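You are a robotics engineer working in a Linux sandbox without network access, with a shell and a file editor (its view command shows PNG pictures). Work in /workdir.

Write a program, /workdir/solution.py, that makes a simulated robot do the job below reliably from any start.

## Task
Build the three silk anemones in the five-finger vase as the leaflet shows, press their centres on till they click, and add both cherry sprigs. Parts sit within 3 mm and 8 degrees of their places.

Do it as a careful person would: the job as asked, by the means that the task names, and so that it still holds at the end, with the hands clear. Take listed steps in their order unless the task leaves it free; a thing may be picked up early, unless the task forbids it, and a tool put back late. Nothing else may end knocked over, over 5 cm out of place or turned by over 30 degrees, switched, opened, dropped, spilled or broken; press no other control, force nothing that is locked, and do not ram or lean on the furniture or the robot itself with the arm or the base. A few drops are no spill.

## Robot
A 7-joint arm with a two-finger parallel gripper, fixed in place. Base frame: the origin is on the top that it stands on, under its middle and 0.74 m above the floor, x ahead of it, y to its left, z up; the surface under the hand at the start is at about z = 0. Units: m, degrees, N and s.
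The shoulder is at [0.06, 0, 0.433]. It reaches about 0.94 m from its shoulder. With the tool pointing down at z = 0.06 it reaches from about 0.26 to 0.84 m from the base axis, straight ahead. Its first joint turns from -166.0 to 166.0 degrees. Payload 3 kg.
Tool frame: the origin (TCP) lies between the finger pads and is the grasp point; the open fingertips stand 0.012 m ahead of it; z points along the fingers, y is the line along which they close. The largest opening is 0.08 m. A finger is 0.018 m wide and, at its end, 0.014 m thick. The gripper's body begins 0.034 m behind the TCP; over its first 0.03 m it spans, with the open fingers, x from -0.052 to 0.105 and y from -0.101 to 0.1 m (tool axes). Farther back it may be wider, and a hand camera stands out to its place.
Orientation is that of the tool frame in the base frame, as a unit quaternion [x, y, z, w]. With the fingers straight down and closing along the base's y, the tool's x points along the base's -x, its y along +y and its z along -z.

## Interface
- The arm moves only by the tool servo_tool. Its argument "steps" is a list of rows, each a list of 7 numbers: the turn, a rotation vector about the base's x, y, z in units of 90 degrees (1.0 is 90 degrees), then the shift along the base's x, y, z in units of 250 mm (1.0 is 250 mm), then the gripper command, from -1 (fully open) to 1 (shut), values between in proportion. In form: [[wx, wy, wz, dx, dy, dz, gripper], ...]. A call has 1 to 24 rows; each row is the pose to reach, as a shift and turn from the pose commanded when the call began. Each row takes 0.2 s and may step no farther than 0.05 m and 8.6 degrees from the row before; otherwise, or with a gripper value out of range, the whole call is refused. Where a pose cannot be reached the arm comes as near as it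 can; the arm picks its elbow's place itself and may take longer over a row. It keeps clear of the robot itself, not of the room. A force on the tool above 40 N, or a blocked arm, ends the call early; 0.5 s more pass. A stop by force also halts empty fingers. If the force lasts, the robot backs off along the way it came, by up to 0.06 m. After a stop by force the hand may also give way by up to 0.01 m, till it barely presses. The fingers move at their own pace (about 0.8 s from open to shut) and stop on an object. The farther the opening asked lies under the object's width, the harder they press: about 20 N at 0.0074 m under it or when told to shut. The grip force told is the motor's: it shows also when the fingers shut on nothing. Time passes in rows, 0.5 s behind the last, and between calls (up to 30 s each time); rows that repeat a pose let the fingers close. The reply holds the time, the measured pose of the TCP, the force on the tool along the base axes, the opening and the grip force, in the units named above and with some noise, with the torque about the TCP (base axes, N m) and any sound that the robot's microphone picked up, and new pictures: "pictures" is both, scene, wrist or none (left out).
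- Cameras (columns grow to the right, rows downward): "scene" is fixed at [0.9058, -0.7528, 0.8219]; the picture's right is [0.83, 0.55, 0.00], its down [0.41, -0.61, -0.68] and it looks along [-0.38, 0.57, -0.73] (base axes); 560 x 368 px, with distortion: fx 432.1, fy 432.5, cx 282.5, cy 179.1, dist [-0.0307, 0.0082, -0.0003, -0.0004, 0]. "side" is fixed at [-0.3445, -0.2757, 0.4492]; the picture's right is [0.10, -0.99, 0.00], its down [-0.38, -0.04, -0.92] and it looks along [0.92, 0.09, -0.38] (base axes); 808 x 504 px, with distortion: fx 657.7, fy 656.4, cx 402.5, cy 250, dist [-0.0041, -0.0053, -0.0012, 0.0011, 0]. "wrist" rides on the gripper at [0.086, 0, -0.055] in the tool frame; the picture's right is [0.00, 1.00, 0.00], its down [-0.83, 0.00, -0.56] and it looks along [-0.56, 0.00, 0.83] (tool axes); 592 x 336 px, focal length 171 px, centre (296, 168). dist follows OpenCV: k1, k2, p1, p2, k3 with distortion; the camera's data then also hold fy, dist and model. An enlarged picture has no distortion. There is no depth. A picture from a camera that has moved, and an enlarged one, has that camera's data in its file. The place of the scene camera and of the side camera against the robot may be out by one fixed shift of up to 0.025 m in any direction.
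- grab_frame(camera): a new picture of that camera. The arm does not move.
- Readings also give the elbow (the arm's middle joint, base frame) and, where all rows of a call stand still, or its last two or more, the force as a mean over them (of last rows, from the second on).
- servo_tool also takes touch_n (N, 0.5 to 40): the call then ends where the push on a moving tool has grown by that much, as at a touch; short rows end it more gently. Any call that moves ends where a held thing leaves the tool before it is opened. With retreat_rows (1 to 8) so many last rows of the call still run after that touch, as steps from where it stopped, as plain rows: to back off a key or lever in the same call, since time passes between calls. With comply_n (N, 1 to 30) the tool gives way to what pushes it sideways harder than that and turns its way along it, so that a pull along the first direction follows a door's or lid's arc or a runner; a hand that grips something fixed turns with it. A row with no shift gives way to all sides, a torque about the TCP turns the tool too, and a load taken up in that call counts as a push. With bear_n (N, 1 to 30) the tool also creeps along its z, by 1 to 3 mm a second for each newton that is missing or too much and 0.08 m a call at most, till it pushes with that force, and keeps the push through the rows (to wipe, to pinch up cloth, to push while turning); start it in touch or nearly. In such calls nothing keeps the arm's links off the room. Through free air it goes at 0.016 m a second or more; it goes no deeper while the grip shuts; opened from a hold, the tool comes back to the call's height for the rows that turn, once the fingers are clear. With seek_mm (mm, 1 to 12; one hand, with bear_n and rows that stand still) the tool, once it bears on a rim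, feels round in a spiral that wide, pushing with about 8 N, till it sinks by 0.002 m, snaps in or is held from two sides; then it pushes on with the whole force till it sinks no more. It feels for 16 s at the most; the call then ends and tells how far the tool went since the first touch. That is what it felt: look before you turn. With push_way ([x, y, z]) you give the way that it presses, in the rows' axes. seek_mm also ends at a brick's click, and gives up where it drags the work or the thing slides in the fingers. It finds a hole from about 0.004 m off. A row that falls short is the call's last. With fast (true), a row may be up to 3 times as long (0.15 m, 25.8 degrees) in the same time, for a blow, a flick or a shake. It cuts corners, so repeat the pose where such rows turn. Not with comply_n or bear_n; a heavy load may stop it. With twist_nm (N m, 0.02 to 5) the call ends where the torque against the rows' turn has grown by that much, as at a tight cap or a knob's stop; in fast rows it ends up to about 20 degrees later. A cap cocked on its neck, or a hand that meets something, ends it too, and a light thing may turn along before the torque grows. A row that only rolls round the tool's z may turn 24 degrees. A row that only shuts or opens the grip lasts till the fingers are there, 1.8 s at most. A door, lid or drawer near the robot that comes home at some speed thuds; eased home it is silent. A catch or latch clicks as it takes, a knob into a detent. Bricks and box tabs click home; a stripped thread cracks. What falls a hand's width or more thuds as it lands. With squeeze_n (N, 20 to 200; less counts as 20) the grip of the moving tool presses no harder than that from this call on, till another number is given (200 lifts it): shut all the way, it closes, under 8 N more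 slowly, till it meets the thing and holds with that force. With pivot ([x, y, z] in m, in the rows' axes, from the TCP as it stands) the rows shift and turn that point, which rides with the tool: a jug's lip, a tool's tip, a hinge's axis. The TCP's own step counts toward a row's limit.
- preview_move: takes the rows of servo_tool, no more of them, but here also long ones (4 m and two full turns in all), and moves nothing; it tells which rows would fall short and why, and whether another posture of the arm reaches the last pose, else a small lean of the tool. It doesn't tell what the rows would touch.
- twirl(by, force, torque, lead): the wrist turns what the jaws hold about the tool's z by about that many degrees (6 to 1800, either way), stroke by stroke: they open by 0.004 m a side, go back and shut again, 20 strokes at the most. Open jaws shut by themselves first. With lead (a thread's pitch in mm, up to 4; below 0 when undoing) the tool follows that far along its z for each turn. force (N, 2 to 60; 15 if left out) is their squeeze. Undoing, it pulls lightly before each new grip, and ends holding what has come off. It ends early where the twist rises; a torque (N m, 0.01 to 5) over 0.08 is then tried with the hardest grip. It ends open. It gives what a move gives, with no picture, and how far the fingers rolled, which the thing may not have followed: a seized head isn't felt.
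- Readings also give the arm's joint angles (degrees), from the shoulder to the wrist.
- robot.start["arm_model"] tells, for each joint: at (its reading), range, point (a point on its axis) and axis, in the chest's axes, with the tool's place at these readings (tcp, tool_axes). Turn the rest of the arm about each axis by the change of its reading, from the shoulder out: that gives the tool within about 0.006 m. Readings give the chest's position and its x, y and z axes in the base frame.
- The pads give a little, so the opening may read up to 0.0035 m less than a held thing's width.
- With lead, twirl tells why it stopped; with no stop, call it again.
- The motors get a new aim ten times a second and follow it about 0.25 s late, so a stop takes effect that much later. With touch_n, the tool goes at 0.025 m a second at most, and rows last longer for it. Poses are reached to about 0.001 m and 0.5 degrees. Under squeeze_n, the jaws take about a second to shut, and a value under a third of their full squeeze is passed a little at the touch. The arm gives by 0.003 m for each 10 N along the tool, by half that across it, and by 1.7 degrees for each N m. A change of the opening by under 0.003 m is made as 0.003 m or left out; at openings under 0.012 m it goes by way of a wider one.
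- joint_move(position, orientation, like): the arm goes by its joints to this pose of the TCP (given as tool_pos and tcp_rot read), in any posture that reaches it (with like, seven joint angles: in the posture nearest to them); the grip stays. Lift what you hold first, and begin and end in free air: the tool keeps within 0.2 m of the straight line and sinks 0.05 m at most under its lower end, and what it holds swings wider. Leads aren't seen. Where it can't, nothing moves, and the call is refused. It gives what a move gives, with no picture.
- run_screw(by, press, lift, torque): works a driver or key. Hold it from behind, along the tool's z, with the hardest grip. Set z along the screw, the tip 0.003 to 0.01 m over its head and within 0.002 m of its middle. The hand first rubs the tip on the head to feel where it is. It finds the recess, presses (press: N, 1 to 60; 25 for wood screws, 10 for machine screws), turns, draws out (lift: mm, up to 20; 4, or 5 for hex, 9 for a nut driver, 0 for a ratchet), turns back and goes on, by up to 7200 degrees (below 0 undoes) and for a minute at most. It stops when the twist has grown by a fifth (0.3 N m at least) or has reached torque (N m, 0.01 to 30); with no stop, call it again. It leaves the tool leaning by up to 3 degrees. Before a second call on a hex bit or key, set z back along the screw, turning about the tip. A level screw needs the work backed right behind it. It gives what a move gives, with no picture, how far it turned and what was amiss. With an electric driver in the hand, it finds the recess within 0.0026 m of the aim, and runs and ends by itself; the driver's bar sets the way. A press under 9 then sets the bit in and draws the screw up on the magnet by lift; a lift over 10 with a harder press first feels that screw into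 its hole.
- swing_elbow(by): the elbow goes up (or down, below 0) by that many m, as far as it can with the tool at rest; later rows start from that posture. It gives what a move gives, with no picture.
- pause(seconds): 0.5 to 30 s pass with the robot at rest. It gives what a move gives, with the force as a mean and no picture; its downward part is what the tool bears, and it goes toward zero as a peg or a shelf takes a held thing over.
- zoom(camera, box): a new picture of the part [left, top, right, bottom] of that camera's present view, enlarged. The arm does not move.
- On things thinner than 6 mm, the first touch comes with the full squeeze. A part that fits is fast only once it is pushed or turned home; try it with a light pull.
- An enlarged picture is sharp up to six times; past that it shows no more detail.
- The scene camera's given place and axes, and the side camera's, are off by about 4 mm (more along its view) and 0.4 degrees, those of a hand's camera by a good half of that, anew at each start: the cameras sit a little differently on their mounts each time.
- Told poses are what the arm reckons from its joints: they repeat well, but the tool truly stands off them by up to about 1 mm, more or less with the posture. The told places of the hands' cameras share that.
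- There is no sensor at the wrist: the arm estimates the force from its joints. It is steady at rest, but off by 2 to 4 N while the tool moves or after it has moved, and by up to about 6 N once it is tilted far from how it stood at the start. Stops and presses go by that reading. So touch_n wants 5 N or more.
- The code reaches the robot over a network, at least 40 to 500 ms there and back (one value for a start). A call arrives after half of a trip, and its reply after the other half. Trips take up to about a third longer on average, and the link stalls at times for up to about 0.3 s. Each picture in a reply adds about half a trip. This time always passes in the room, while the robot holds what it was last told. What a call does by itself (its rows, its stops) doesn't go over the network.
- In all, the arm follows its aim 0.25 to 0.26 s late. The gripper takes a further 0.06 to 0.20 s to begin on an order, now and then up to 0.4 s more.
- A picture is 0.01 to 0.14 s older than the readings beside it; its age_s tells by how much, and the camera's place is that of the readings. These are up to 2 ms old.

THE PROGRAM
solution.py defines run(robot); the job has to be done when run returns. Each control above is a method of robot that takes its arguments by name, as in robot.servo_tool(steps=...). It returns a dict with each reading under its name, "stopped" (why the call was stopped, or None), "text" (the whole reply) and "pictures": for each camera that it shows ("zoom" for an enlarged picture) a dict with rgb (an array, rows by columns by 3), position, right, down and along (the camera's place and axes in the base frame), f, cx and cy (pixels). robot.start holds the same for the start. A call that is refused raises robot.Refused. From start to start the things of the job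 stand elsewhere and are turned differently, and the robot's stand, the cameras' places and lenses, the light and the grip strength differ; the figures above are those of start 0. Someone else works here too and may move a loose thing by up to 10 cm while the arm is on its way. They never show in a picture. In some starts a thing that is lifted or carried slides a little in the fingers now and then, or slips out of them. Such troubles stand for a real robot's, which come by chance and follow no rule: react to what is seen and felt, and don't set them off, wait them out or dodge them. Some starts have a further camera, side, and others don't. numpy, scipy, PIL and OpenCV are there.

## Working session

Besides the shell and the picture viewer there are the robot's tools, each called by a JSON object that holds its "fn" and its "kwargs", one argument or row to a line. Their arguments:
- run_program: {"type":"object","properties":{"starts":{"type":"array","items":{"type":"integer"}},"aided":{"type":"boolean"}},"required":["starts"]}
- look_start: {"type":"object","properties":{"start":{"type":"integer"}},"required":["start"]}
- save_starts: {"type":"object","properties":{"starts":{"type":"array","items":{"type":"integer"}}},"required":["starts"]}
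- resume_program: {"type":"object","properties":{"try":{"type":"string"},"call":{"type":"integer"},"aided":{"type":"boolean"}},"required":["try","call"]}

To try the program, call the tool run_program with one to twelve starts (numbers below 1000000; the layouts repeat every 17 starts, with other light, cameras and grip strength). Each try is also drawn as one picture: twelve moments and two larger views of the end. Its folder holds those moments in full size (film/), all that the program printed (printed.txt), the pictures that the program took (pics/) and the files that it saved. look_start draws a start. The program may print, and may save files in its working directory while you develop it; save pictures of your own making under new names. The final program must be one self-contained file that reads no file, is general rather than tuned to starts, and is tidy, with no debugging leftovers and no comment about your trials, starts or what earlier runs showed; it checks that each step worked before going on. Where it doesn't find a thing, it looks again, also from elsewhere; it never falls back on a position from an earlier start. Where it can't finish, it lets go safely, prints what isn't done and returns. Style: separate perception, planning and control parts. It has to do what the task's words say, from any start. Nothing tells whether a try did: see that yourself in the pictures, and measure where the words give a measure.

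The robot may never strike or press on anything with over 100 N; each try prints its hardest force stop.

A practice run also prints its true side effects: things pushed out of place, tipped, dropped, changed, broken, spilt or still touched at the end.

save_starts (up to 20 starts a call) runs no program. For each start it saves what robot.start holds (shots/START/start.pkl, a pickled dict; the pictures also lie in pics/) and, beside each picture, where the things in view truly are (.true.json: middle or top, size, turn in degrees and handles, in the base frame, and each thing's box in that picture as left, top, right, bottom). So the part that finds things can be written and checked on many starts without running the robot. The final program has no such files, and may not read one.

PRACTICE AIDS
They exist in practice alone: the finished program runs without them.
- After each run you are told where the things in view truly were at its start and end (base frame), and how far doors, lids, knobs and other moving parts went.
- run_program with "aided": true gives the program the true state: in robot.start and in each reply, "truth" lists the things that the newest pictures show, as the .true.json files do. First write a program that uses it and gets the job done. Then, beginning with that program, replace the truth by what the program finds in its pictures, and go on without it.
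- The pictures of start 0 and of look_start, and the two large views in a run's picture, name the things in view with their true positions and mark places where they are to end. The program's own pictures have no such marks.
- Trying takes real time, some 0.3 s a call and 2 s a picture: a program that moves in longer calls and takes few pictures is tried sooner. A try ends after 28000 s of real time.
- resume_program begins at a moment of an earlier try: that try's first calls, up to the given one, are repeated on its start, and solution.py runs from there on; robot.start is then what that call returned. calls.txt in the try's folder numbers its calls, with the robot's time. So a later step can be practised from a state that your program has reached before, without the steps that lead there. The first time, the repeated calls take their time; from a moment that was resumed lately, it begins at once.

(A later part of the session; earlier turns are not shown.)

```bash
cd /workdir; cat dev/src/30_kinematics.py
```

```text
# ======================================================================================
# Planning: the arm's kinematics and its shape
# ======================================================================================

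def spins(axis, angles):
    """Rotations about one axis by many angles."""
    x, y, z = axis
    k = np.array([[0, -z, y], [z, 0, -x], [-y, x, 0]])
    angles = np.asarray(angles)[..., None, None]
    return np.eye(3) + np.sin(angles) * k + (1 - np.cos(angles)) * (k @ k)


def apply(rotations, vectors):
    return (rotations @ np.asarray(vectors)[..., None])[..., 0]


def swing(axis, start, end):
    """Angle about the axis that turns start towards end."""
    start, end = (v - np.multiply.outer(v @ axis, axis) for v in (start, end))
    return np.arctan2(np.cross(start, end) @ axis, np.sum(start * end, -1))


def swings_to_dot(axis, vector, other, value):
    """Both angles about the axis after which vector . other is the value; NaN if none."""
    fixed = (vector @ axis) * (other @ axis)
    size = np.linalg.norm(np.cross(vector, axis), axis=-1) * np.linalg.norm(np.cross(other, axis), axis=-1)
    ratio = (value - fixed) / np.maximum(size, 1e-12)
    spread = np.where(np.abs(ratio) <= 1, np.arccos(np.clip(ratio, -1, 1)), np.nan)
    middle = swing(axis, vector, other)
    return middle + spread, middle - spread


class Kinematics:
    """Forward and inverse kinematics from the arm's own description; angles in radians."""

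    SQUARE = np.radians([0.0, 0.0, 0.0, 90.0, 0.0, 90.0, 0.0])   # upper arm up, forearm level
    ROLLS = np.radians(np.arange(-204.0, 119.0, 4.0))
    # Spheres round the links in the square posture: link, middle from the shoulder, radius.
    SPHERES = np.array([
        (0, 0.0, 0.0, -0.27, 0.075), (0, -0.07, 0.0, -0.29, 0.085), (0, 0.0, 0.0, -0.21, 0.066),
        (0, 0.0, 0.0, -0.15, 0.063), (1, 0.0, -0.02, -0.08, 0.064), (1, 0.0, -0.03, 0.0, 0.063),
        (1, 0.0, -0.075, 0.0, 0.06), (2, 0.0, 0.03, 0.0, 0.063), (2, 0.0, 0.075, 0.0, 0.06),
        (2, 0.0, 0.02, 0.08, 0.064), (2, 0.0, 0.0, 0.16, 0.062),
        (3, 0.0, 0.0, 0.23, 0.065), (3, 0.083, 0.06, 0.316, 0.062), (4, 0.083, -0.06, 0.316, 0.062),
        (4, 0.17, 0.0, 0.398, 0.065), (5, 0.24, 0.0, 0.398, 0.06), (5, 0.3, 0.05, 0.398, 0.05),
        (5, 0.35, 0.08, 0.398, 0.04), (5, 0.4, 0.085, 0.398, 0.04), (5, 0.4665, 0.078, 0.398, 0.056),
        (5, 0.4665, 0.035, 0.398, 0.056), (6, 0.4665, -0.005, 0.398, 0.056),
        (6, 0.51, -0.005, 0.398, 0.056), (6, 0.5545, 0.0, 0.435, 0.05), (6, 0.5545, 0.0, 0.385, 0.05)])
    TRUNK, FOREARM = slice(0, 11), slice(16, None)

    def __init__(self, start):
        model = start["arm_model"]
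        chest = Pose(np.array(start["chest position"]), np.array(start["chest axes"]).T)
        self.limits = np.radians(model["range"])
        self.rest = np.radians(model["at"])
        self.points = chest.to_base(model["point"])
        self.axes = unit(np.array(model["axis"]) @ chest.R.T)
        self.tool = Pose(chest.to_base(model["tcp"]), chest.R @ np.array(model["tool_axes"]).T)
        R, t = self.links(self.SQUARE)
        self.tool = Pose(R[7] @ self.tool.p + t[7], R[7] @ self.tool.R)
        self.points, self.axes = apply(R[:7], self.points) + t[:7], apply(R[:7], self.axes)
        self.rest = self.SQUARE
        self.shoulder, self.elbow, self.wrist = self.points[[1, 3, 5]]

    def links(self, q):
        """Turn and shift of the base and of each link."""
        q = np.asarray(q)
        R, t = [np.broadcast_to(np.eye(3), q.shape[:-1] + (3, 3))], [np.zeros(q.shape[:-1] + (3,))]
        for i in range(7):
            step = spins(self.axes[i], q[..., i] - self.rest[i])
            t.append(t[-1] + apply(R[-1], self.points[i] - step @ self.points[i]))
            R.append(R[-1] @ step)
        return np.stack(R, -3), np.stack(t, -2)

    def forward(self, q):
        R, t = self.links(q)
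        return Pose(R[..., 7, :, :] @ self.tool.p + t[..., 7, :], R[..., 7, :, :] @ self.tool.R)

    def spheres(self, q):
        R, t = self.links(q)
        link = self.SPHERES[:, 0].astype(int)
        return apply(R[..., link, :, :], self.shoulder + self.SPHERES[:, 1:4]) + t[..., link, :]

    def inverse(self, pose, margin=np.radians(1.5), rolls=ROLLS):
        """The postures that reach the pose, one row each, sampled over the last joint."""
        a, shoulder, wrist = self.axes, self.shoulder, self.wrist
        whole = pose.R @ self.tool.R.T
        undo = spins(a[6], -rolls)
        R = whole @ undo
        centre = pose.p + (self.points[6] + undo @ (wrist - self.points[6]) - self.tool.p) @ whole.T
        upper, fore = shoulder - self.elbow, wrist - self.elbow
        span = np.sum((centre - shoulder) ** 2, -1)
        bends = swings_to_dot(a[3], fore, upper, (upper @ upper + fore @ fore - span) / 2)
        seen = apply(np.swapaxes(R, -1, -2), shoulder - centre)
        found = []
        for q4 in bends:
            R4 = spins(a[3], q4)
            held = self.elbow + np.swapaxes(R4, -1, -2) @ upper - wrist
            for q6 in swings_to_dot(a[5], seen, a[4], held @ a[4]):
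                R6 = spins(a[5], q6)
                q5 = swing(a[4], apply(R6, seen), held)
                R123 = R @ np.swapaxes(R4 @ spins(a[4], q5) @ R6, -1, -2)
                arm = R123 @ a[2]
                for q2 in swings_to_dot(a[1], a[2], a[0], arm @ a[0]):
                    R2 = spins(a[1], q2)
                    q1 = swing(a[0], R2 @ a[2], arm)
                    rest = np.swapaxes(spins(a[0], q1) @ R2, -1, -2) @ R123
                    q3 = swing(a[2], a[1], rest @ a[1])
                    found.append(np.stack([q1, q2, q3, q4, q5, q6, rolls], -1))
        q = np.concatenate(found) + self.SQUARE
        middle = self.limits.mean(1)
        q = (q - middle + np.pi) % (2 * np.pi) - np.pi + middle
        return q[np.all((q > self.limits[:, 0] + margin) & (q < self.limits[:, 1] - margin), 1)]

    def strain(self, q):
        """Low for an upright, untwisted posture that is far from the joints' ends."""
        room = np.minimum(q - self.limits[:, 0], self.limits[:, 1] - q)
        tight = np.maximum(0, 1 - room / np.radians(10)) ** 2
        stretched = np.maximum(0, 1 - (q[..., 3] - np.radians(27)) / np.radians(25)) ** 2
        lean = np.sin(q[..., 1]) * np.sin(q[..., 2])
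        return 0.25 * q[..., 2] ** 2 + 6 * lean ** 2 + 0.6 * q[..., 4] ** 2 + tight.sum(-1) + stretched


def hand_boxes(opening):
    """The hand as boxes in the tool frame: low corner and high corner. The first two are the pads."""
    y = opening / 2
    fingers = [((-0.009, y, -0.009), (0.009, y + 0.015, 0.012)),
               ((-0.0105, y, -0.02), (0.0105, y + 0.023, -0.005)),
               ((-0.0105, y, -0.036), (0.0105, y + 0.027, -0.018))]
    boxes = []
    for low, high in fingers:
        boxes += [(low, high), ((low[0], -high[1], low[2]), (high[0], -low[1], high[2]))]
    return np.array(boxes + [
        ((-0.021, -0.102, -0.125), (0.021, 0.104, -0.034)), ((-0.031, -0.05, -0.11), (0.031, 0.05, -0.06)),
        ((-0.053, -0.03, -0.082), (-0.02, 0.03, -0.044)), ((0.074, -0.014, -0.085), (0.107, 0.014, -0.046)),
        ((0.02, -0.007, -0.102), (0.08, 0.007, -0.068)), ((-0.044, -0.044, -0.17), (0.044, 0.044, -0.106)),
        ((0.0, -0.086, -0.152), (0.075, 0.0, -0.106))])


CORNERS = np.array([(i, j, k) for i in (0, 1) for j in (0, 1) for k in (0, 1)])


def box_gaps(boxes, points):
    """Distance from each point to the nearest of the boxes."""
    best = np.full(points.shape[:-1], np.inf, np.float32)
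    coordinates = np.moveaxis(points, -1, 0).astype(np.float32, order="C")
    for box in boxes.astype(np.float32):
        np.minimum(best, sum((x - np.clip(x, low, high)) ** 2 for x, low, high in zip(coordinates, *box)), out=best)
    return np.sqrt(best)


@dataclass
class Load:
    """A held part, in tool axes."""
    kind: Kind
    held: Spot

    @cached_property
    def points(self):
        return np.vstack([circle(self.held.at(height), self.held.axis, radius, 12)
                          for height, radius in self.kind.outline])

    def gaps(self, points):
        height = (points - self.held.foot) @ self.held.axis
        out = np.linalg.norm(points - self.held.at(height), axis=-1)
        return np.min([np.hypot(np.maximum(out - max(a, b), 0), height - np.clip(height, low, high))
                       for (low, a), (high, b) in zip(self.kind.outline, self.kind.outline[1:])], 0)


STAND = ((-0.24, -0.13, 0.07), (0.155, 0.22, 0.1))   # the plate that carries the arm, as a box


def robot_stand():
    """The plate that carries the arm and the round foot under it, as spheres."""
    low, high = np.array(STAND) + [[0.004], [-0.004]]
    length, width, thickness = np.diag(high - low)
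    sides = [sheet(corner, edge, thickness, 0.012) for corner, edge in
             ((low, length), (low, width), (low + width, length), (low + length, width))]
    top = sheet(low + 0.011, length * 0.94, width * 0.94, 0.024)
    foot = circle(np.array([0.0, 0.0, 0.035]), UP, 0.105, 36)
    mast = segment([-0.19, 0.17, 0.1], [-0.19, 0.17, 0.9], 0.04)
    return np.vstack([balls(np.vstack(sides), 0.007), balls(top, 0.018), balls(foot, 0.03), balls(mast, 0.04)])


class Space:
    """Obstacles (spheres, walls and the table top) and the gaps that the robot keeps from them."""

    ARM_MARGIN = 0.012       # extra room for the links, as the arm picks its elbow's place itself
    OWN_MARGIN = 0.02        # the arm stops by itself when it comes this near its own trunk
    TABLE_CREDIT = 0.004     # the table's height is known better than the places of things

    def __init__(self, kinematics, spheres, walls=()):
        self.kin, self.spheres, self.walls = kinematics, spheres, list(walls)

    def _near(self, points, reach):
        points = points.reshape(-1, 3)
        centres = self.spheres[:, :3]
        inside = np.all((centres > points.min(0) - reach) & (centres < points.max(0) + reach), 1)
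        return self.spheres[inside]

    def hand_gap(self, poses, opening, load=None, low_pads=False):
        """Least gap of the hand and its load for each of many poses."""
        boxes = hand_boxes(opening)
        own = np.vstack([*boxes[:, CORNERS, np.arange(3)]] + ([load.points] if load else []))
        bounds = np.array([(own.min(0), own.max(0))])
        corners = poses.p[:, None] + own @ np.swapaxes(poses.R, 1, 2)
        gap = corners[:, 16 if low_pads else 0:, 2].min(1) + self.TABLE_CREDIT
        for point, normal in self.walls:
            gap = np.minimum(gap, ((corners - point) @ normal).min(1))
        for at in range(0, len(gap), 32):
            some = slice(at, at + 32)
            near = self._near(corners[some], 0.06)
            if len(near):
                local = (near[:, :3] - poses.p[some, None]) @ poses.R[some]
                gaps = box_gaps(bounds, local) - near[:, 3]
                close = gaps < 0.05
                exact = np.minimum(box_gaps(boxes, local[close]), load.gaps(local[close]) if load else np.inf)
                gaps[close] = exact - np.broadcast_to(near[:, 3], close.shape)[close]
                gap[some] = np.minimum(gap[some], gaps.min(1))
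        return np.minimum(gap, 0.05)

    def arm_gap(self, q, opening=0.08):
        """Least gap of the links from the room, and of the hand and forearm from the trunk."""
        kin = self.kin
        centres, radii = kin.spheres(q), kin.SPHERES[:, 4]
        trunk, moving = centres[:, kin.TRUNK], centres[:, kin.TRUNK.stop:]
        sizes = radii[kin.TRUNK.stop:] + self.ARM_MARGIN
        gap = (moving[..., 2] - sizes).min(1)
        for point, normal in self.walls:
            gap = np.minimum(gap, ((moving - point) @ normal - sizes).min(1))
        near = self._near(moving, 0.13)
        if len(near):
            apart = (cdist(moving.reshape(-1, 3), near[:, :3]) - near[:, 3]).min(1)
            gap = np.minimum(gap, (apart.reshape(len(q), -1) - sizes).min(1))
        apart = np.linalg.norm(centres[:, kin.FOREARM, None] - trunk[:, None], axis=-1)
        gap = np.minimum(gap, (apart - radii[kin.FOREARM, None] - radii[kin.TRUNK]).min((1, 2)) - self.OWN_MARGIN)
        tool = kin.forward(q)
        own = box_gaps(hand_boxes(opening), (trunk - tool.p[:, None]) @ tool.R) - radii[kin.TRUNK]
        return np.minimum(np.minimum(gap, own.min(1) - self.ARM_MARGIN), 0.05)

    def gap(self, q, opening, load=None):
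        return np.minimum(self.arm_gap(q, opening), self.hand_gap(self.kin.forward(q), opening, load))

    def sight_gap(self, eyes, target):
        """How far the line from each eye to the target passes from the obstacles."""
        near = self._near(np.vstack([eyes, target]), 0.04)
        if not len(near):
            return np.full(len(eyes), 0.05)
        way = eyes - target
        rel = near[:, :3] - target
        share = np.clip(rel @ way.T / np.sum(way * way, 1), 0, 1)
        return (np.linalg.norm(rel[:, None] - share[..., None] * way, axis=-1) - near[:, 3:]).min(0)

    def posture(self, poses, opening, near, need=0.003):
        """The best posture at the first pose from which the arm can follow the others: (cost, q)."""
        kin = self.kin
        q = kin.inverse(poses[0])
        if not len(q):
            return None
        cost = kin.strain(q) + 0.03 * np.sum((q - near) ** 2, 1)
        best = np.argsort(cost)[:24]
        q, cost = q[best], cost[best]
        gap = self.arm_gap(q, opening)
        for pose in poses[1:]:
            later = kin.inverse(pose)
            if not len(later):
                return None
            apart = np.abs(q[:, None] - later)
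            apart[..., [0, 2]] *= np.clip(np.abs(q[:, None, 1:2]) * 2, 0.3, 1)
            follow = later[apart.max(2).argmin(1)]
            gap = np.minimum(gap, self.arm_gap(follow, opening))
            cost = cost + 0.5 * kin.strain(follow) + np.where(apart.max(2).min(1) > 0.45, np.inf, 0)
        cost = np.where(gap >= need, cost + np.maximum(0, 1 - gap / 0.025) ** 2, np.inf)
        return (cost.min(), q[cost.argmin()]) if np.isfinite(cost.min()) else None


class PathPlanner:
    """A short way through joint space between two postures that keeps a margin from things."""

    LEVERS = np.array([0.7, 0.7, 0.4, 0.5, 0.3, 0.35, 0.12])   # the most that a radian moves the hand

    def __init__(self, space, opening, load, start, goal, margin):
        self.space, self.kin, self.opening, self.load, self.margin = space, space.kin, opening, load, margin
        self.ends = np.array([start, goal])
        self.end_poses, self.end_gaps = self.kin.forward(self.ends), space.gap(self.ends, opening, load)

    def _clear(self, q):
        """Near an end that stands closer to things than the margin, that much gap will do."""
        tool, ends = self.kin.forward(q), self.end_poses
        apart = (np.linalg.norm(tool.p[:, None] - ends.p, axis=-1)
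                 + 0.1 * np.linalg.norm(tool.R[:, None] - ends.R, axis=(2, 3)))
        need = np.minimum(self.margin, (self.end_gaps + 5 * self.margin * apart).min(1) - 0.002)
        return self.space.gap(q, self.opening, self.load) >= need

    def _steps(self, a, b):
        return np.linspace(a, b, int(np.abs(b - a) @ self.LEVERS / 0.015) + 3)

    def _free(self, a, b):
        q = self._steps(a, b)
        return self._clear(q[2::6]).all() and self._clear(q).all()

    def _lifted(self, q):
        pose = self.kin.forward(q)
        out = unit((pose.p - self.kin.shoulder) * [1, 1, 0])
        reach = (pose.p - self.kin.shoulder) @ out
        upright = frame_about(-pose.R[:, 2]).T @ pose.R
        found = []
        for height in (0.05, 0.1, 0.16, 0.23, 0.32):
            ease = out * np.clip(np.clip(reach, 0.38, 0.65) - reach, -height, height)
            for option in (pose.shifted(UP * height), pose.shifted(-pose.R[:, 2] * height),
                           pose.shifted(UP * height + ease), Pose(pose.p + UP * height + ease, upright)):
                options = self.kin.inverse(option, np.radians(2.5))
                if len(options) and option.p[2] < 0.56:
                    found.append(options[(np.sum((options - q) ** 2, 1) + 0.3 * self.kin.strain(options)).argmin()])
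        return found

    def _shortest(self, between):
        """The shortest free way from end to end over any of these postures."""
        between = np.reshape(between, (-1, 7))
        nodes = np.vstack([self.ends, between[self._clear(between)]]) if len(between) else self.ends
        places = self.kin.forward(nodes).p
        length = (np.linalg.norm((nodes[:, None] - nodes) * [1, 1, 0.6, 0.8, 0.5, 0.6, 0.3], axis=-1)
                  + 4 * np.linalg.norm(places[:, None] - places, axis=-1) + 0.25)
        checked = set()
        for _ in range(120):
            cost, before = dijkstra(length, indices=0, return_predecessors=True)
            if not np.isfinite(cost[1]):
                return None
            way = [1]
            while way[0] != 0:
                way.insert(0, before[way[0]])
            for i, j in zip(way, way[1:]):
                if (i, j) not in checked and not self._free(nodes[i], nodes[j]):
                    length[i, j] = length[j, i] = 0
                    break
                checked.add((i, j))
            else:
                return list(nodes[way])
        return None

    def _grow(self, tree, target, most):
        """Grow a tree (a list of ways from its root) towards a posture; the new way, if any."""
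        way = min(tree, key=lambda way: np.abs(way[-1] - target) @ self.LEVERS)
        q = self._steps(way[-1], target)[1:most]
        count = np.append(self._clear(q), False).argmin()
        if count:
            tree.append(way + [q[count - 1]])
        return tree[-1] if count else None

    def _explored(self):
        """A way found by growing random trees from both ends, then straightened."""
        random, trees = np.random.default_rng(0), [[[q]] for q in self.ends]
        for round_ in range(500):
            side = round_ % 2
            middle = self.ends[0] + random.random() * (self.ends[1] - self.ends[0])
            target = middle + random.normal([0, -0.3, 0, -0.3, 0, 0.3, 0], [0.5, 0.4, 0.3, 0.4, 0.3, 0.5, 0.9])
            here = self._grow(trees[side], np.clip(target, *(self.kin.limits + [0.05, -0.05]).T), 12)
            there = here and self._grow(trees[1 - side], here[-1], None)
            if there and np.allclose(there[-1], here[-1]):
                way = there + here[-2::-1] if side else here + there[-2::-1]
                return self._straightened(way, random)
        return None

    def _straightened(self, way, random):
        for _ in range(80):
            i, j = np.sort(random.integers(0, len(way) - 1, 2))
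            a, b = (way[k] + random.random() * (way[k + 1] - way[k]) for k in (i, j))
            if j > i and self._free(a, b):
                way = way[:i + 1] + [a, b] + way[j + 1:]
        kept = [0]
        while kept[-1] < len(way) - 1:
            kept.append(next((j for j in range(len(way) - 1, kept[-1] + 1, -1)
                              if self._free(way[kept[-1]], way[j])), kept[-1] + 1))
        return [way[k] for k in kept]

    def _hops(self, a, b):
        """Split a straight joint move till the tool stays near its straight line."""
        p = self.kin.forward(np.linspace(a, b, 9)).p
        bulge = np.linalg.norm(p - np.linspace(p[0], p[-1], 9), axis=1).max()
        if bulge < 4 * self.margin and p[:, 2].min() > min(p[0, 2], p[-1, 2]) - 0.025 and np.abs(b - a).max() < 2.4:
            return [b]
        return self._hops(a, (a + b) / 2) + self._hops((a + b) / 2, b)

    def plan(self):
        """The postures to pass through, the goal last; None if there is no way."""
        way = self._shortest([])
        if way is None:
            lifted = [q for end in self.ends for q in self._lifted(end) if self._free(end, q)]
            aside = [end + np.eye(7)[0] * swing for end in self.ends for swing in (-0.7, -0.35, 0.35, 0.7)]
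            way = (self._shortest(lifted)
                   or self._shortest(lifted + aside + [q for side in aside for q in self._lifted(side)[2::4]])
                   or self._explored())
        return way and [q for a, b in zip(way, way[1:]) for q in self._hops(a, b)]


def find_way(space, opening, load, start, goal):
    for margin in (0.022, 0.008):
        way = PathPlanner(space, opening, load, start, goal, margin).plan()
        if way:
            return way
    return None
```

```bash
cd /workdir; cat dev/src/26_parts.py dev/src/15_things.py
```

```text
def rod_edges(picture, spot, pieces, low, **traits):
    """The silhouette of convex pieces on one axis, from a height up; each piece has a weight."""
    edges = []
    for outline, weight in pieces:
        if outline[-1][0] > low + 0.002:
            cut = ((low, outline[0][1]),) + outline[1:] if outline[0][0] < low else outline
            edge = outline_edge(picture, spot, cut, **traits)
            keep = (edge.points - spot.foot) @ spot.axis > (low + 0.0005 if low else -1)
            for other, _ in pieces:
                if other is not outline and other[-1][0] > low + 0.002:
                    keep &= ~covered(picture, edge.points, spot, other)
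            edges.append(replace(edge.only(keep), weight=weight))
    return edges


def foot_edge(picture, kind, spot):
    """The end of a rod, as far as it shows past the rod's wider top."""
    top, traits = (kind.outline[2:], {"darker": True}) if kind is SPRIG else (kind.outline[1:], {"colour": "green"})
    edge = circle_edge(picture, spot, 0.0005, SHAFT_RADIUS, 36, **traits)
    down = unit(picture.project(spot.foot) - picture.project(spot.at(0.01)))
    edge = replace(edge.only(edge.normals @ down > 0.4), weight=0.4)
    return edge.only(~covered(picture, edge.points, spot, top) & ~picture.behind_hand(edge.points))


def foot_shows(picture, kind, spot):
    edge = foot_edge(picture, kind, spot)
    if edge.weight < 0.2 or not picture.inside(picture.project(edge.points), 3).all():
        return False
    found, strength = nearest_steps(picture, edge, 1.5)
    if edge.colour:
        strength *= 1 - picture.sample(picture.colour(edge.colour), found + 4 * edge.normals)
    return strength.mean() > 0.45


def stick_edges(picture, part, spot):
    """The edges of a stem or a sprig; where it stands in a hole, that hole's rim is one of them."""
    kind = part.kind
    if part.sunk:
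        end = circle_edge(picture, spot, part.sunk, Rack.BORE_RADIUS, 24, darker=True, weight=0.5)
        end = end.only(~covered(picture, end.points, spot, ((part.sunk, SHAFT_RADIUS), (0.06, SHAFT_RADIUS)), 0.0)
                       & ~covered(picture, end.points, spot, kind.outline[2:], 0.002))
    else:
        end = foot_edge(picture, kind, spot)
    if kind in STEMS:
        shaft, collar, pin = ((0, SHAFT_RADIUS), kind.outline[1]), kind.outline[1:4], kind.outline[4:]
        return [end] + rod_edges(picture, spot, [(shaft, 0.35), (collar, 0.3), (pin, 0.35)], part.sunk, colour="green")
    head = outline_edge(picture, spot, kind.outline[2:], colour="pink", weight=0.3, rough=True)
    shaft = rod_edges(picture, spot, [(((0, 0.0037), (0.066, SHAFT_RADIUS)), 0.9)], part.sunk, darker=True)[0]
    return [end, head, shaft.only(~covered(picture, shaft.points, spot, kind.outline[2:], 0.003))]


def centre_edges(picture, spot):
    """Its string of gold beads, and its dark outline away from them."""
    beads = circle_edge(picture, spot, BEADS_HEIGHT, BEADS_RADIUS, 48, colour="gold", beads=True, weight=0.7)
    body = outline_edge(picture, spot, CENTRE.outline, darker=True, weight=0.8)
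    heights = (body.points - spot.foot) @ spot.axis
    return [beads.only(~hidden_by(balls(spot.at(np.array([0.006, 0.0115])), 0.0085), picture.eye, beads.points)),
            body.only((heights < 0.006) | (heights > 0.0145)), replace(body, rough=True, weight=0.3)]


def part_edges(picture, part, spot):
    """The edges of a part at this spot."""
    kind = part.kind
    if kind in RODS:
        return stick_edges(picture, part, spot)
    if kind is CENTRE:
        return centre_edges(picture, spot)
    facing = unit(picture.eye - spot.foot) @ spot.axis
    weight = min(1, 2 * abs(facing))
    hole = circle_edge(picture, spot, kind.rise if facing > 0 else COUNTERSINK, HOLE_RADIUS, 24,
                       darker=True, weight=0.4 * weight)
    if kind is CALYX and facing < -0.4:
        return [circle_edge(picture, spot, *kind.outline[1], 64, colour="green", weight=0.4), hole,
                circle_edge(picture, spot, 0.0, HOLE_RADIUS + COUNTERSINK, 32, weight=0.2)]
    if kind is CALYX:
        rim = (circle_edge(picture, spot, kind.rise, 0.0135, 64) if facing > 0.4
               else outline_edge(picture, spot, kind.outline))
        return [replace(rim, colour="green", weight=0.6), hole]
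    hub = circle_edge(picture, spot, kind.rise if facing > 0 else 0.0, HUB_RADIUS, 48, weight=0.6 * weight)
    petals = outline_edge(picture, spot, [(height - 0.001, radius - 0.001) for height, radius in kind.outline[1:]],
                          colour=part.colour if part.colour in COLOURS else "plain", weight=0.6, rough=True)
    return [petals] + [edge.only(seen_through(picture, edge.points, spot, kind.height - 0.001, kind.radius - 0.001)
                                 | (facing < 0)) for edge in (hub, hole)]


def fit_part(part, pictures, frame, spread, radius, blockers=()):
    """Where the pictures show the part, and the fit."""
    fit = Fit(lambda picture, move: part_edges(picture, part, part.spot.in_base(move)),
              pictures, frame, spread, blockers=blockers).run(radius)
    return part.spot.in_base(fit.move), fit


def blossoms_show(picture, spot):
    """Whether a sprig's head shows at this spot; from above it hides the shaft."""
    return np.mean(picture.colour_at("pink", circle(spot.at(0.1), spot.axis, 0.006, 16), 0.0)) > 0.4


def turned(spot, point, rotvec):
    R = turn(rotvec)
    return spot.in_base(Pose(point - R @ point, R))


def fit_from(part, start, picture, spread, radius):
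    """Fit a held part, beginning with it at this spot."""
    fit = Fit(lambda picture, move: part_edges(picture, part, start.in_base(move)), [picture], picture.tool, spread)
    fit.search(radius).refine((9, 7, 6, 5, 4, 3, 2.5, 2))
    return start.in_base(fit.move), fit


def swung(spot, tool, roll, swing):
    """The spot turned between the fingers by these degrees."""
    R = turn(tool.R @ np.radians([roll, swing, 0]))
    return spot.in_base(Pose(tool.p - R @ tool.p, R))


def slid(kind, spot, picture, length):
    """A held rod slid down by this length and swung so that its foot shows at the same place."""
    sight, grip = unit(spot.foot - picture.eye), spot.at(kind.hold)
    foot = spot.foot + sight * length / max(-sight @ spot.axis, 0.3)
    return Spot(foot, unit(grip - foot))


def fit_held_rod(part, picture):
    """The nearest swing at which the rod's foot shows; a stem's collar then tells how far it has slid."""
    def sound(found):
        return found[1].support > SURE and foot_shows(picture, part.kind, found[0])
    first = fit_part(part, [picture], picture.tool, [0.001, 0.0007, 0.001, 1.5, 2, 0], 0.005)
    others = (fit_from(part, swung(part.spot, picture.tool, 0, swing), picture, [0.002, 0.002, 0.004, 3, 3, 0], 0.004)
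              for size in range(0, 28, 3) for swing in {size, -size})
    spot, fit = best = next(filter(sound, chain([first], others)), first)
    if part.kind in STEMS and fit.support < 0.8:
        for length in (-0.008, -0.004, 0.004, 0.008, 0.012, 0.016):
            other = fit_from(part, slid(part.kind, spot, picture, length), picture, [0.001] * 3 + [1, 1, 0], 0.002)
            if sound(other) and other[1].support > max(fit.support + 0.12, best[1].support):
                best = other
    return best


def fit_held(part, picture):
    """Where the part sits in the fingers; it may have slid or swung since it was last seen."""
    if part.kind in RODS:
        return fit_held_rod(part, picture)
    spot, best = fit_part(part, [picture], picture.tool, [0.002, 0.0007, 0.001, 1.5, 4, 0], 0.005)
    score = best.score + 0.06
    for roll, swing in [(roll, swing) for swing in (0, -16, 16, -32, 32) for roll in (0, -12, 12)]:
        if best.support > 0.72:
            break
        other, fit = fit_from(part, swung(part.spot, picture.tool, roll, swing), picture,
                              [0.005, 0.002, 0.005, 12, 12, 0], 0.012)
        if fit.score - 0.002 * abs(swing) > score:
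            spot, best, score = other, fit, fit.score - 0.002 * abs(swing)
    return spot, best


def still_held(part, picture, blockers):
    """False where the picture shows that the held part has left its spot: a rod has to end where it should."""
    def shown(low, high):
        points = part.spot.at(part.sunk + np.linspace(low, high, 6))
        points = points[~picture.behind_hand(points, 0.0015) & ~hidden_by(blockers, picture.eye, points)]
        own = sum(picture.colour_at(name, points) for name in (("bark", "pink"), ("green",))[part.kind in STEMS])
        own = own[np.isfinite(own)]
        return np.mean(own > 0.4) if len(own) > 2 else 0.5
    if part.kind in RODS:
        _log("SHOWN", shown(0.002, 0.012), shown(-0.026, -0.017))
        return shown(0.002, 0.012) >= 0.5 >= shown(-0.026, -0.017)
    spot, fit = fit_part(part, [picture], picture.tool, [0.002, 0.001, 0.001, 3, 4, 0], 0.005)
    return fit.support > 0.3 and np.linalg.norm(np.cross(spot.foot - part.spot.foot, part.spot.axis)) < 0.003


def fit_mouth(mouth, pictures, radius, blockers=()):
    fit = Fit(lambda picture, move: mouth_edges(picture, mouth.in_base(move)), pictures,
              Pose(mouth.foot, np.eye(3)), [radius / 2, radius / 2, 0.0002, 0, 0, 0], blockers=blockers).run(radius)
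    return mouth.in_base(fit.move), fit


def fit_pin(stack, pictures, radius, blockers=()):
    """Fit the stem by its pin and by the topmost of the parts on it."""
    stem, top = stack[0], stack[-1]

    def edges_of(picture, move):
        spot = stem.spot.in_base(move)
        if top is stem:
            return part_edges(picture, stem, spot)
        pin = stem.kind.outline[4:]
        low = (top.spot.at(top.kind.rise) - stem.spot.foot) @ stem.spot.axis
        edges = rod_edges(picture, spot, [(pin, 1.0)], low, colour="green")
        return edges + [replace(edge, weight=edge.weight * 0.5).only(~covered(picture, edge.points, spot, pin))
                        for edge in part_edges(picture, top, top.spot.in_base(move))]
    frame = Pose(stem.spot.at(stem.sunk), frame_about(stem.spot.axis))
    return Fit(edges_of, pictures, frame, [radius / 4, radius / 4, 0.0003, 0.7, 0.7, 0], blockers=blockers).run(radius)


def sits_home(part, stack, pictures, blockers):
    """Whether the pictures show the part at its spot on top of the stack, or in the empty tube."""
    if part.kind is SPRIG:
        return all(blossoms_show(picture, part.spot) for picture in pictures)
    frame = Pose(part.spot.at(part.sunk), frame_about(part.spot.axis))
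    if part.kind in STEMS:
        return fit_part(part, pictures, frame, [0.0005, 0.0005, 0.002, 1, 1, 0], 0.006, blockers)[1].support > 0.35
    stem, bare = stack[0], part.kind is not CENTRE

    def edges_of(picture, move):
        return [edge.only(~(bare & covered(picture, edge.points, stem.spot, stem.kind.outline[4:])))
                for edge in part_edges(picture, part, part.spot.in_base(move))]
    aside = 0.0004 * len(pictures)
    fit = Fit(edges_of, pictures, frame, [aside, aside, 0.004, 2, 2, 0], blockers=blockers).run(0.006)
    spot = part.spot.in_base(fit.move)
    height = (spot.foot - part.spot.foot) @ part.spot.axis
    _log("SEAT", part, round(height * 1000, 2), angle_between(spot.axis, part.spot.axis).round(1), round(fit.support, 2))
    return (fit.support > 0.35 and angle_between(spot.axis, part.spot.axis) < 10
            and (abs(height) < 0.0023 if bare else -0.004 < height < 0.008))


def resting_spots(kind, place, pictures):
    """The ways in which a part that shows at this place may lie there, the likeliest first."""
    if kind in RODS:
        seen_at, test = (0.092, ("bark", 0.005, 0.06)) if kind is SPRIG else (kind.height / 2, ("green", 0.01, 0.11))
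        spots = [Spot(place + UP * 0.006 - axis * seen_at, axis) for axis in heading(np.radians(range(0, 360, 4)))]
        evidence = np.array([rod_evidence(pictures, spot, *test) for spot in spots])
        evidence = ndimage.gaussian_filter1d(evidence, 1.5, mode="wrap")
        peaks = np.flatnonzero(evidence == ndimage.maximum_filter1d(evidence, 15, mode="wrap"))
        return [Spot(spots[i].at(slide), spots[i].axis)
                for i in peaks[np.argsort(-evidence[peaks])[:2]] for slide in (0.0, -0.022, 0.022)]
    tilts = np.radians([40, 75, 105, 140] if kind in RINGS else [90])
    axes = [UP, -UP] + [UP * np.cos(tilt) + side * np.sin(tilt) for tilt in tilts for side in heading(YAWS[::4])]
    return [resting(kind, place, axis) for axis in axes]


def resting(kind, middle, axis):
    """The spot at which the part lies on the table with its middle over a place."""
    lowest = min(height * axis[2] - radius * np.hypot(*axis[:2]) for height, radius in kind.outline)
    return Spot((middle - axis * kind.height / 2) * [1, 1, 0] - UP * lowest, axis)


def petals_match(ring, pictures):
    """Whether petals of the ring's colour reach as far as its rim, and no farther."""
    def share(grow):
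        rim = circle(ring.spot.at(ring.kind.height - 0.002), ring.spot.axis, ring.kind.radius + grow, 24)
        return np.mean([picture.sample(likeness(picture, ring.colour), picture.project(rim)) for picture in pictures])
    return share(-0.005) > 0.45 > share(0.004)


def fit_fallen(kind, colour, spots, pictures, blockers):
    """The part as it lies, fitted from the best of several first guesses; None if none holds."""
    found, score = None, 0.3
    for start in spots:
        part, tilt = Part(kind, colour, start), 6 if kind in RODS else 12
        fit = fit_part(part, pictures, Pose(part.middle, np.eye(3)), [0.008] * 3 + [tilt] * 3, 0.016, blockers)[1]
        part.spot = start.in_base(fit.refine((6, 5, 4, 3, 2.5, 2)).move)
        lowest = part.spheres()[:, 2].min()
        rating = fit.score - 30 * max(lowest - 0.003, -0.002 - lowest, 0.0)
        if rating > score and min(fit.supports) > 0.25 and (kind not in RINGS or petals_match(part, pictures)):
            found, score = part, rating
        if score > 0.75:
            break
    if found and kind not in RODS and found.spheres()[:, 2].min() < 0.003:
        axis = found.spot.axis
        found.spot = resting(kind, found.middle, UP * np.sign(axis[2]) if abs(axis[2]) > 0.985 else axis)
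    _log("FALLEN", kind.name, found and (found.middle * 1000, found.spot.axis), round(score, 2))
    return found


# ======================================================================================
# Perception: what is known of the room
# ======================================================================================

@dataclass
class Scene:
    table: Table = None
    vase: Vase = None
    rack: Rack = None
    leaflet: Leaflet = None
    loose: list = field(default_factory=list)
    stacks: list = field(default_factory=lambda: [[] for _ in range(5)])   # what each tube holds, from below

    @property
    def parts(self):
        return self.loose + [part for stack in self.stacks for part in stack]

    @property
    def known(self):
        return all(thing is not None for thing in (self.vase, self.rack, self.leaflet))

    def stock(self, kind, colour):
        return [part for part in self.loose if part.kind is kind and part.colour == colour]

    def spheres(self, without=()):
        things = [thing for thing in [self.vase, self.rack, self.leaflet] + self.parts
                  if thing is not None and not any(thing is other for other in without)]
        return np.vstack([robot_stand()] + [thing.spheres() for thing in things])

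    def walls(self):
        """The room's walls run along the table behind the leaflet and past the end it stands at."""
        table = self.table
        along, across, _ = np.sign(table.local(self.leaflet.middle + self.leaflet.across * Leaflet.DEPTH))
        plate = np.array(STAND)[CORNERS, np.arange(3)]
        end = max(Table.HALF[0] + 0.07, (along * table.local(plate)[:, 0]).max() + 0.03)
        return [(table.share(0, across), -across * table.across),
                (table.place([along * end, 0, 0]), -along * table.along)]

    def entry(self, tube):
        """What the next part of this tube goes to first: the mouth, or the tip of the stem's pin."""
        stack = self.stacks[tube]
        return Spot(stack[0].spot.at(stack[0].kind.height), stack[0].spot.axis) if stack else self.vase.mouth(tube)

    def seat(self, tube, kind):
        """Where the next part of this tube belongs."""
        stack = self.stacks[tube]
        if not stack:
            mouth = self.vase.mouth(tube)
            return Spot(mouth.at(-Vase.DEPTH), mouth.axis)
        stem = stack[0]
        below = sum(part.kind.rise + part.kind.play for part in stack)
        return Spot(stem.spot.at(stem.kind.height - PIN_LENGTH + below + kind.play), stem.spot.axis)

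    def move_stack(self, tube, move):
        for part in self.stacks[tube]:
            part.spot = part.spot.in_base(move)

    def move_vase(self, vase):
        """The vase is the same either way round; it keeps the nearer of the two headings."""
        self.vase = self.vase or vase
        spin = turn(UP * ((vase.yaw - self.vase.yaw + np.pi / 2) % np.pi - np.pi / 2))
        move = Pose(vase.middle - spin @ self.vase.middle, spin)
        self.vase = Vase(vase.middle, self.vase.yaw + rotvec_of(spin)[2])
        for tube in range(5):
            self.move_stack(tube, move)

# ======================================================================================
# The things of the job: their shapes, and what is known of where they are
# ======================================================================================

def balls(points, radius):
    points = np.reshape(points, (-1, 3))
    return np.column_stack([points, np.broadcast_to(radius, len(points))])


@dataclass(frozen=True, eq=False)
class Kind:
    """A round part; its outline is a list of (height, radius) from the foot up."""
    name: str
    outline: tuple
    hold: float              # the height on it to which the fingertips reach when it stands
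    waist: float             # the height at which it is taken when it has fallen over
    widths: tuple            # the least and the most that the grip reads on it
    pitches: tuple           # the tool's pitches against its axis at which it can be seen and placed
    rise: float = 0.0        # the height of its hub, on which the next part rests
    play: float = 0.0        # how far it sits above the hub under it

    @property
    def height(self):
        return self.outline[-1][0]

    @property
    def radius(self):
        return max(radius for _, radius in self.outline)

    def radius_at(self, height):
        return np.interp(height, *np.transpose(self.outline))

    @cached_property
    def spheres(self):
        """Spheres that cover the part as it stands at the origin."""
        found = []
        for height in np.linspace(0.001, self.height - 0.001, int(self.height / 0.004) + 2):
            radius = self.radius_at(height)
            if radius < 0.005:
                found.append(balls(UP * height, radius))
            else:
                found.append(balls(circle(UP * height, UP, radius - 0.001, int(radius / 0.0008)), 0.0015))
                found.append(balls(UP * height, min(radius, 0.008, self.height - height)))
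        return np.vstack(found)


PIN_LENGTH, PIN_RADIUS, COLLAR_RADIUS, SHAFT_RADIUS = 0.0263, 0.0028, 0.0068, 0.0035


def stem_kind(name, length):
    seat = length - PIN_LENGTH
    outline = ((0, SHAFT_RADIUS), (seat - 0.0084, SHAFT_RADIUS), (seat - 0.0024, COLLAR_RADIUS), (seat, COLLAR_RADIUS),
               (seat + 1e-5, PIN_RADIUS), (length - 0.003, PIN_RADIUS), (length, 0.00135))
    return Kind(name, outline, hold=seat + 0.002, waist=length - 0.05, widths=(0.001, 0.012), pitches=(-95, 95))


LONG_STEM, SHORT_STEM = stem_kind("long stem", 0.154), stem_kind("short stem", 0.118)
SPRIG = Kind("sprig", ((0, SHAFT_RADIUS), (0.066, SHAFT_RADIUS), (0.07, 0.0095), (0.114, 0.0095)),
             hold=0.099, waist=0.092, widths=(0.004, 0.023), pitches=(-30, 95))
CALYX = Kind("calyx", ((0, 0.009), (0.0025, 0.013), (0.01, 0.0137)),
             hold=0.002, waist=0.008, widths=(0.018, 0.031), pitches=(-60, 25), rise=0.01)
LARGE_RING = Kind("large ring", ((0, 0.013), (0.006, 0.022), (0.013, 0.028), (0.018, 0.03)),
                  hold=0.005, waist=0.015, widths=(0.045, 0.064), pitches=(-60, 14), rise=0.0036, play=0.0004)
SMALL_RING = Kind("small ring", ((0, 0.012), (0.006, 0.018), (0.012, 0.0215), (0.016, 0.0225)),
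                  hold=0.0095, waist=0.013, widths=(0.033, 0.049), pitches=(-60, 12), rise=0.0036, play=0.0003)
CENTRE = Kind("centre", ((0, 0.0084), (0.0135, 0.0085), (0.0165, 0.0074), (0.018, 0.0062), (0.019, 0.0046),
                         (0.0203, 0.0024)),
              hold=0.009, waist=0.01, widths=(0.011, 0.021), pitches=(-60, 30), rise=0.02, play=0.001)
HUB_RADIUS, HOLE_RADIUS, COUNTERSINK = 0.0105, 0.0032, 0.0014
BEADS_HEIGHT, BEADS_RADIUS = 0.0125, 0.00975
STEMS, RINGS = (LONG_STEM, SHORT_STEM), (LARGE_RING, SMALL_RING)
RODS = STEMS + (SPRIG,)


@dataclass(eq=False)
class Part:
    kind: Kind
    colour: str
    spot: Spot
    sunk: float = 0.0        # how much of its foot is hidden in the rack or the vase

    def __str__(self):
        return f"{self.colour} {self.kind.name}" if self.kind in RINGS else self.kind.name

    @property
    def middle(self):
        return self.spot.at(self.kind.height / 2)

    def spheres(self):
        local = self.kind.spheres
        return balls(self.spot.foot + local[:, :3] @ frame_about(self.spot.axis).T, local[:, 3])


@dataclass
class Fixture:
    """Something that stands on the table: its middle there and the heading of its long side."""
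    middle: np.ndarray
    yaw: float

    @property
    def along(self):
        return heading(self.yaw)

    @property
    def across(self):
        return heading(self.yaw + np.pi / 2)

    def place(self, local):
        return self.middle + np.asarray(local) @ np.stack([self.along, self.across, UP])

    def local(self, points):
        return (points - self.middle) @ np.stack([self.along, self.across, UP], 1)

    def apart(self, other):
        """How far the ends of the two lie apart, either way round."""
        ends = np.array([(-0.1, 0, 0), (0.1, 0, 0)])
        return min(np.linalg.norm(self.place(ends) - other.place(way), axis=1).max() for way in (ends, -ends))

    def spheres(self):
        local = self.shape()
        return balls(self.place(local[:, :3]), local[:, 3])


class Table(Fixture):
    HALF = np.array([0.6, 0.35])

    def room(self, points):
        """Distance from the nearest edge, below 0 off the table."""
        return (self.HALF - np.abs(self.local(points)[..., :2])).min(-1)

    def share(self, along, across):
        """The place at these shares of the way from the middle to the edges."""
        return self.place([*(self.HALF * [along, across]), 0.0])

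    def grid(self, cell):
        corners = np.array([self.share(along, across)[:2] for along in (1, -1) for across in (1, -1)])
        return Grid(corners.min(0), corners.max(0), cell)


class Vase(Fixture):
    SIZE = (0.22, 0.076)
    MOUTHS = np.array([(-0.0839, 0, 0.07605), (-0.0418, 0, 0.0769), (0, 0, 0.0772),
                       (0.0418, 0, 0.0769), (0.0839, 0, 0.07605)])
    LEANS = np.radians([-15.2, -7.5, 0.0, 7.5, 15.2])
    RIM_RADIUS, FUNNEL_RADIUS, BORE_RADIUS, FUNNEL_DEPTH = 0.0115, 0.0066, 0.00407, 0.0026
    DEPTH = 0.0283

    def mouth(self, tube):
        lean = self.LEANS[tube]
        return Spot(self.place(self.MOUTHS[tube]), self.along * np.sin(lean) + UP * np.cos(lean))

    @classmethod
    def shape(cls):
        found = [balls(segment([-0.06, 0, 0.02], [0.06, 0, 0.02], 0.012), 0.039),
                 balls([(-0.082, 0, 0.024), (0.082, 0, 0.024)], 0.031)]
        for tube in range(5):
            mouth = cls(np.zeros(3), 0.0).mouth(tube)
            found += [balls(mouth.at(np.array([-0.012, -0.02, -0.028])), 0.0125),
                      balls(circle(mouth.at(-0.002), mouth.axis, 0.01, 12), 0.0025)]
        return np.vstack(found)


class Rack(Fixture):
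    SIZE, HEIGHT, DEPTH, BORE_RADIUS = (0.222, 0.044), 0.024, 0.018, 0.0042
    HOLES = np.arange(-2, 3) * 0.044

    def hole(self, index):
        return Spot(self.place([self.HOLES[index], 0, self.HEIGHT - self.DEPTH]), UP)

    @classmethod
    def shape(cls):
        length, width = np.subtract(cls.SIZE, 0.008)
        top = sheet(np.array([-length / 2, -width / 2, cls.HEIGHT - 0.004]), [length, 0, 0], [0, width, 0], 0.009)
        return np.vstack([balls(top, 0.006), balls(segment([-0.09, 0, 0.003], [0.09, 0, 0.003], 0.012), 0.023)])


class Leaflet(Fixture):
    """Its middle is that of the front edge; it leans back towards across."""
    WIDTH, DEPTH, TOP = 0.422, 0.19, np.array([0.0, 0.151, 0.265])

    @classmethod
    def shape(cls):
        left, width = np.array([0.008 - cls.WIDTH / 2, 0.01, -0.005]), [cls.WIDTH - 0.016, 0, 0]
        back = left + [0, cls.DEPTH - 0.02, 0]
        return np.vstack([balls(sheet(left, width, cls.TOP, 0.02), 0.016),
                          balls(sheet(back, width, left + cls.TOP - back, 0.03), 0.02),
                          balls(sheet(left, width, back - left, 0.025), 0.016)])
```

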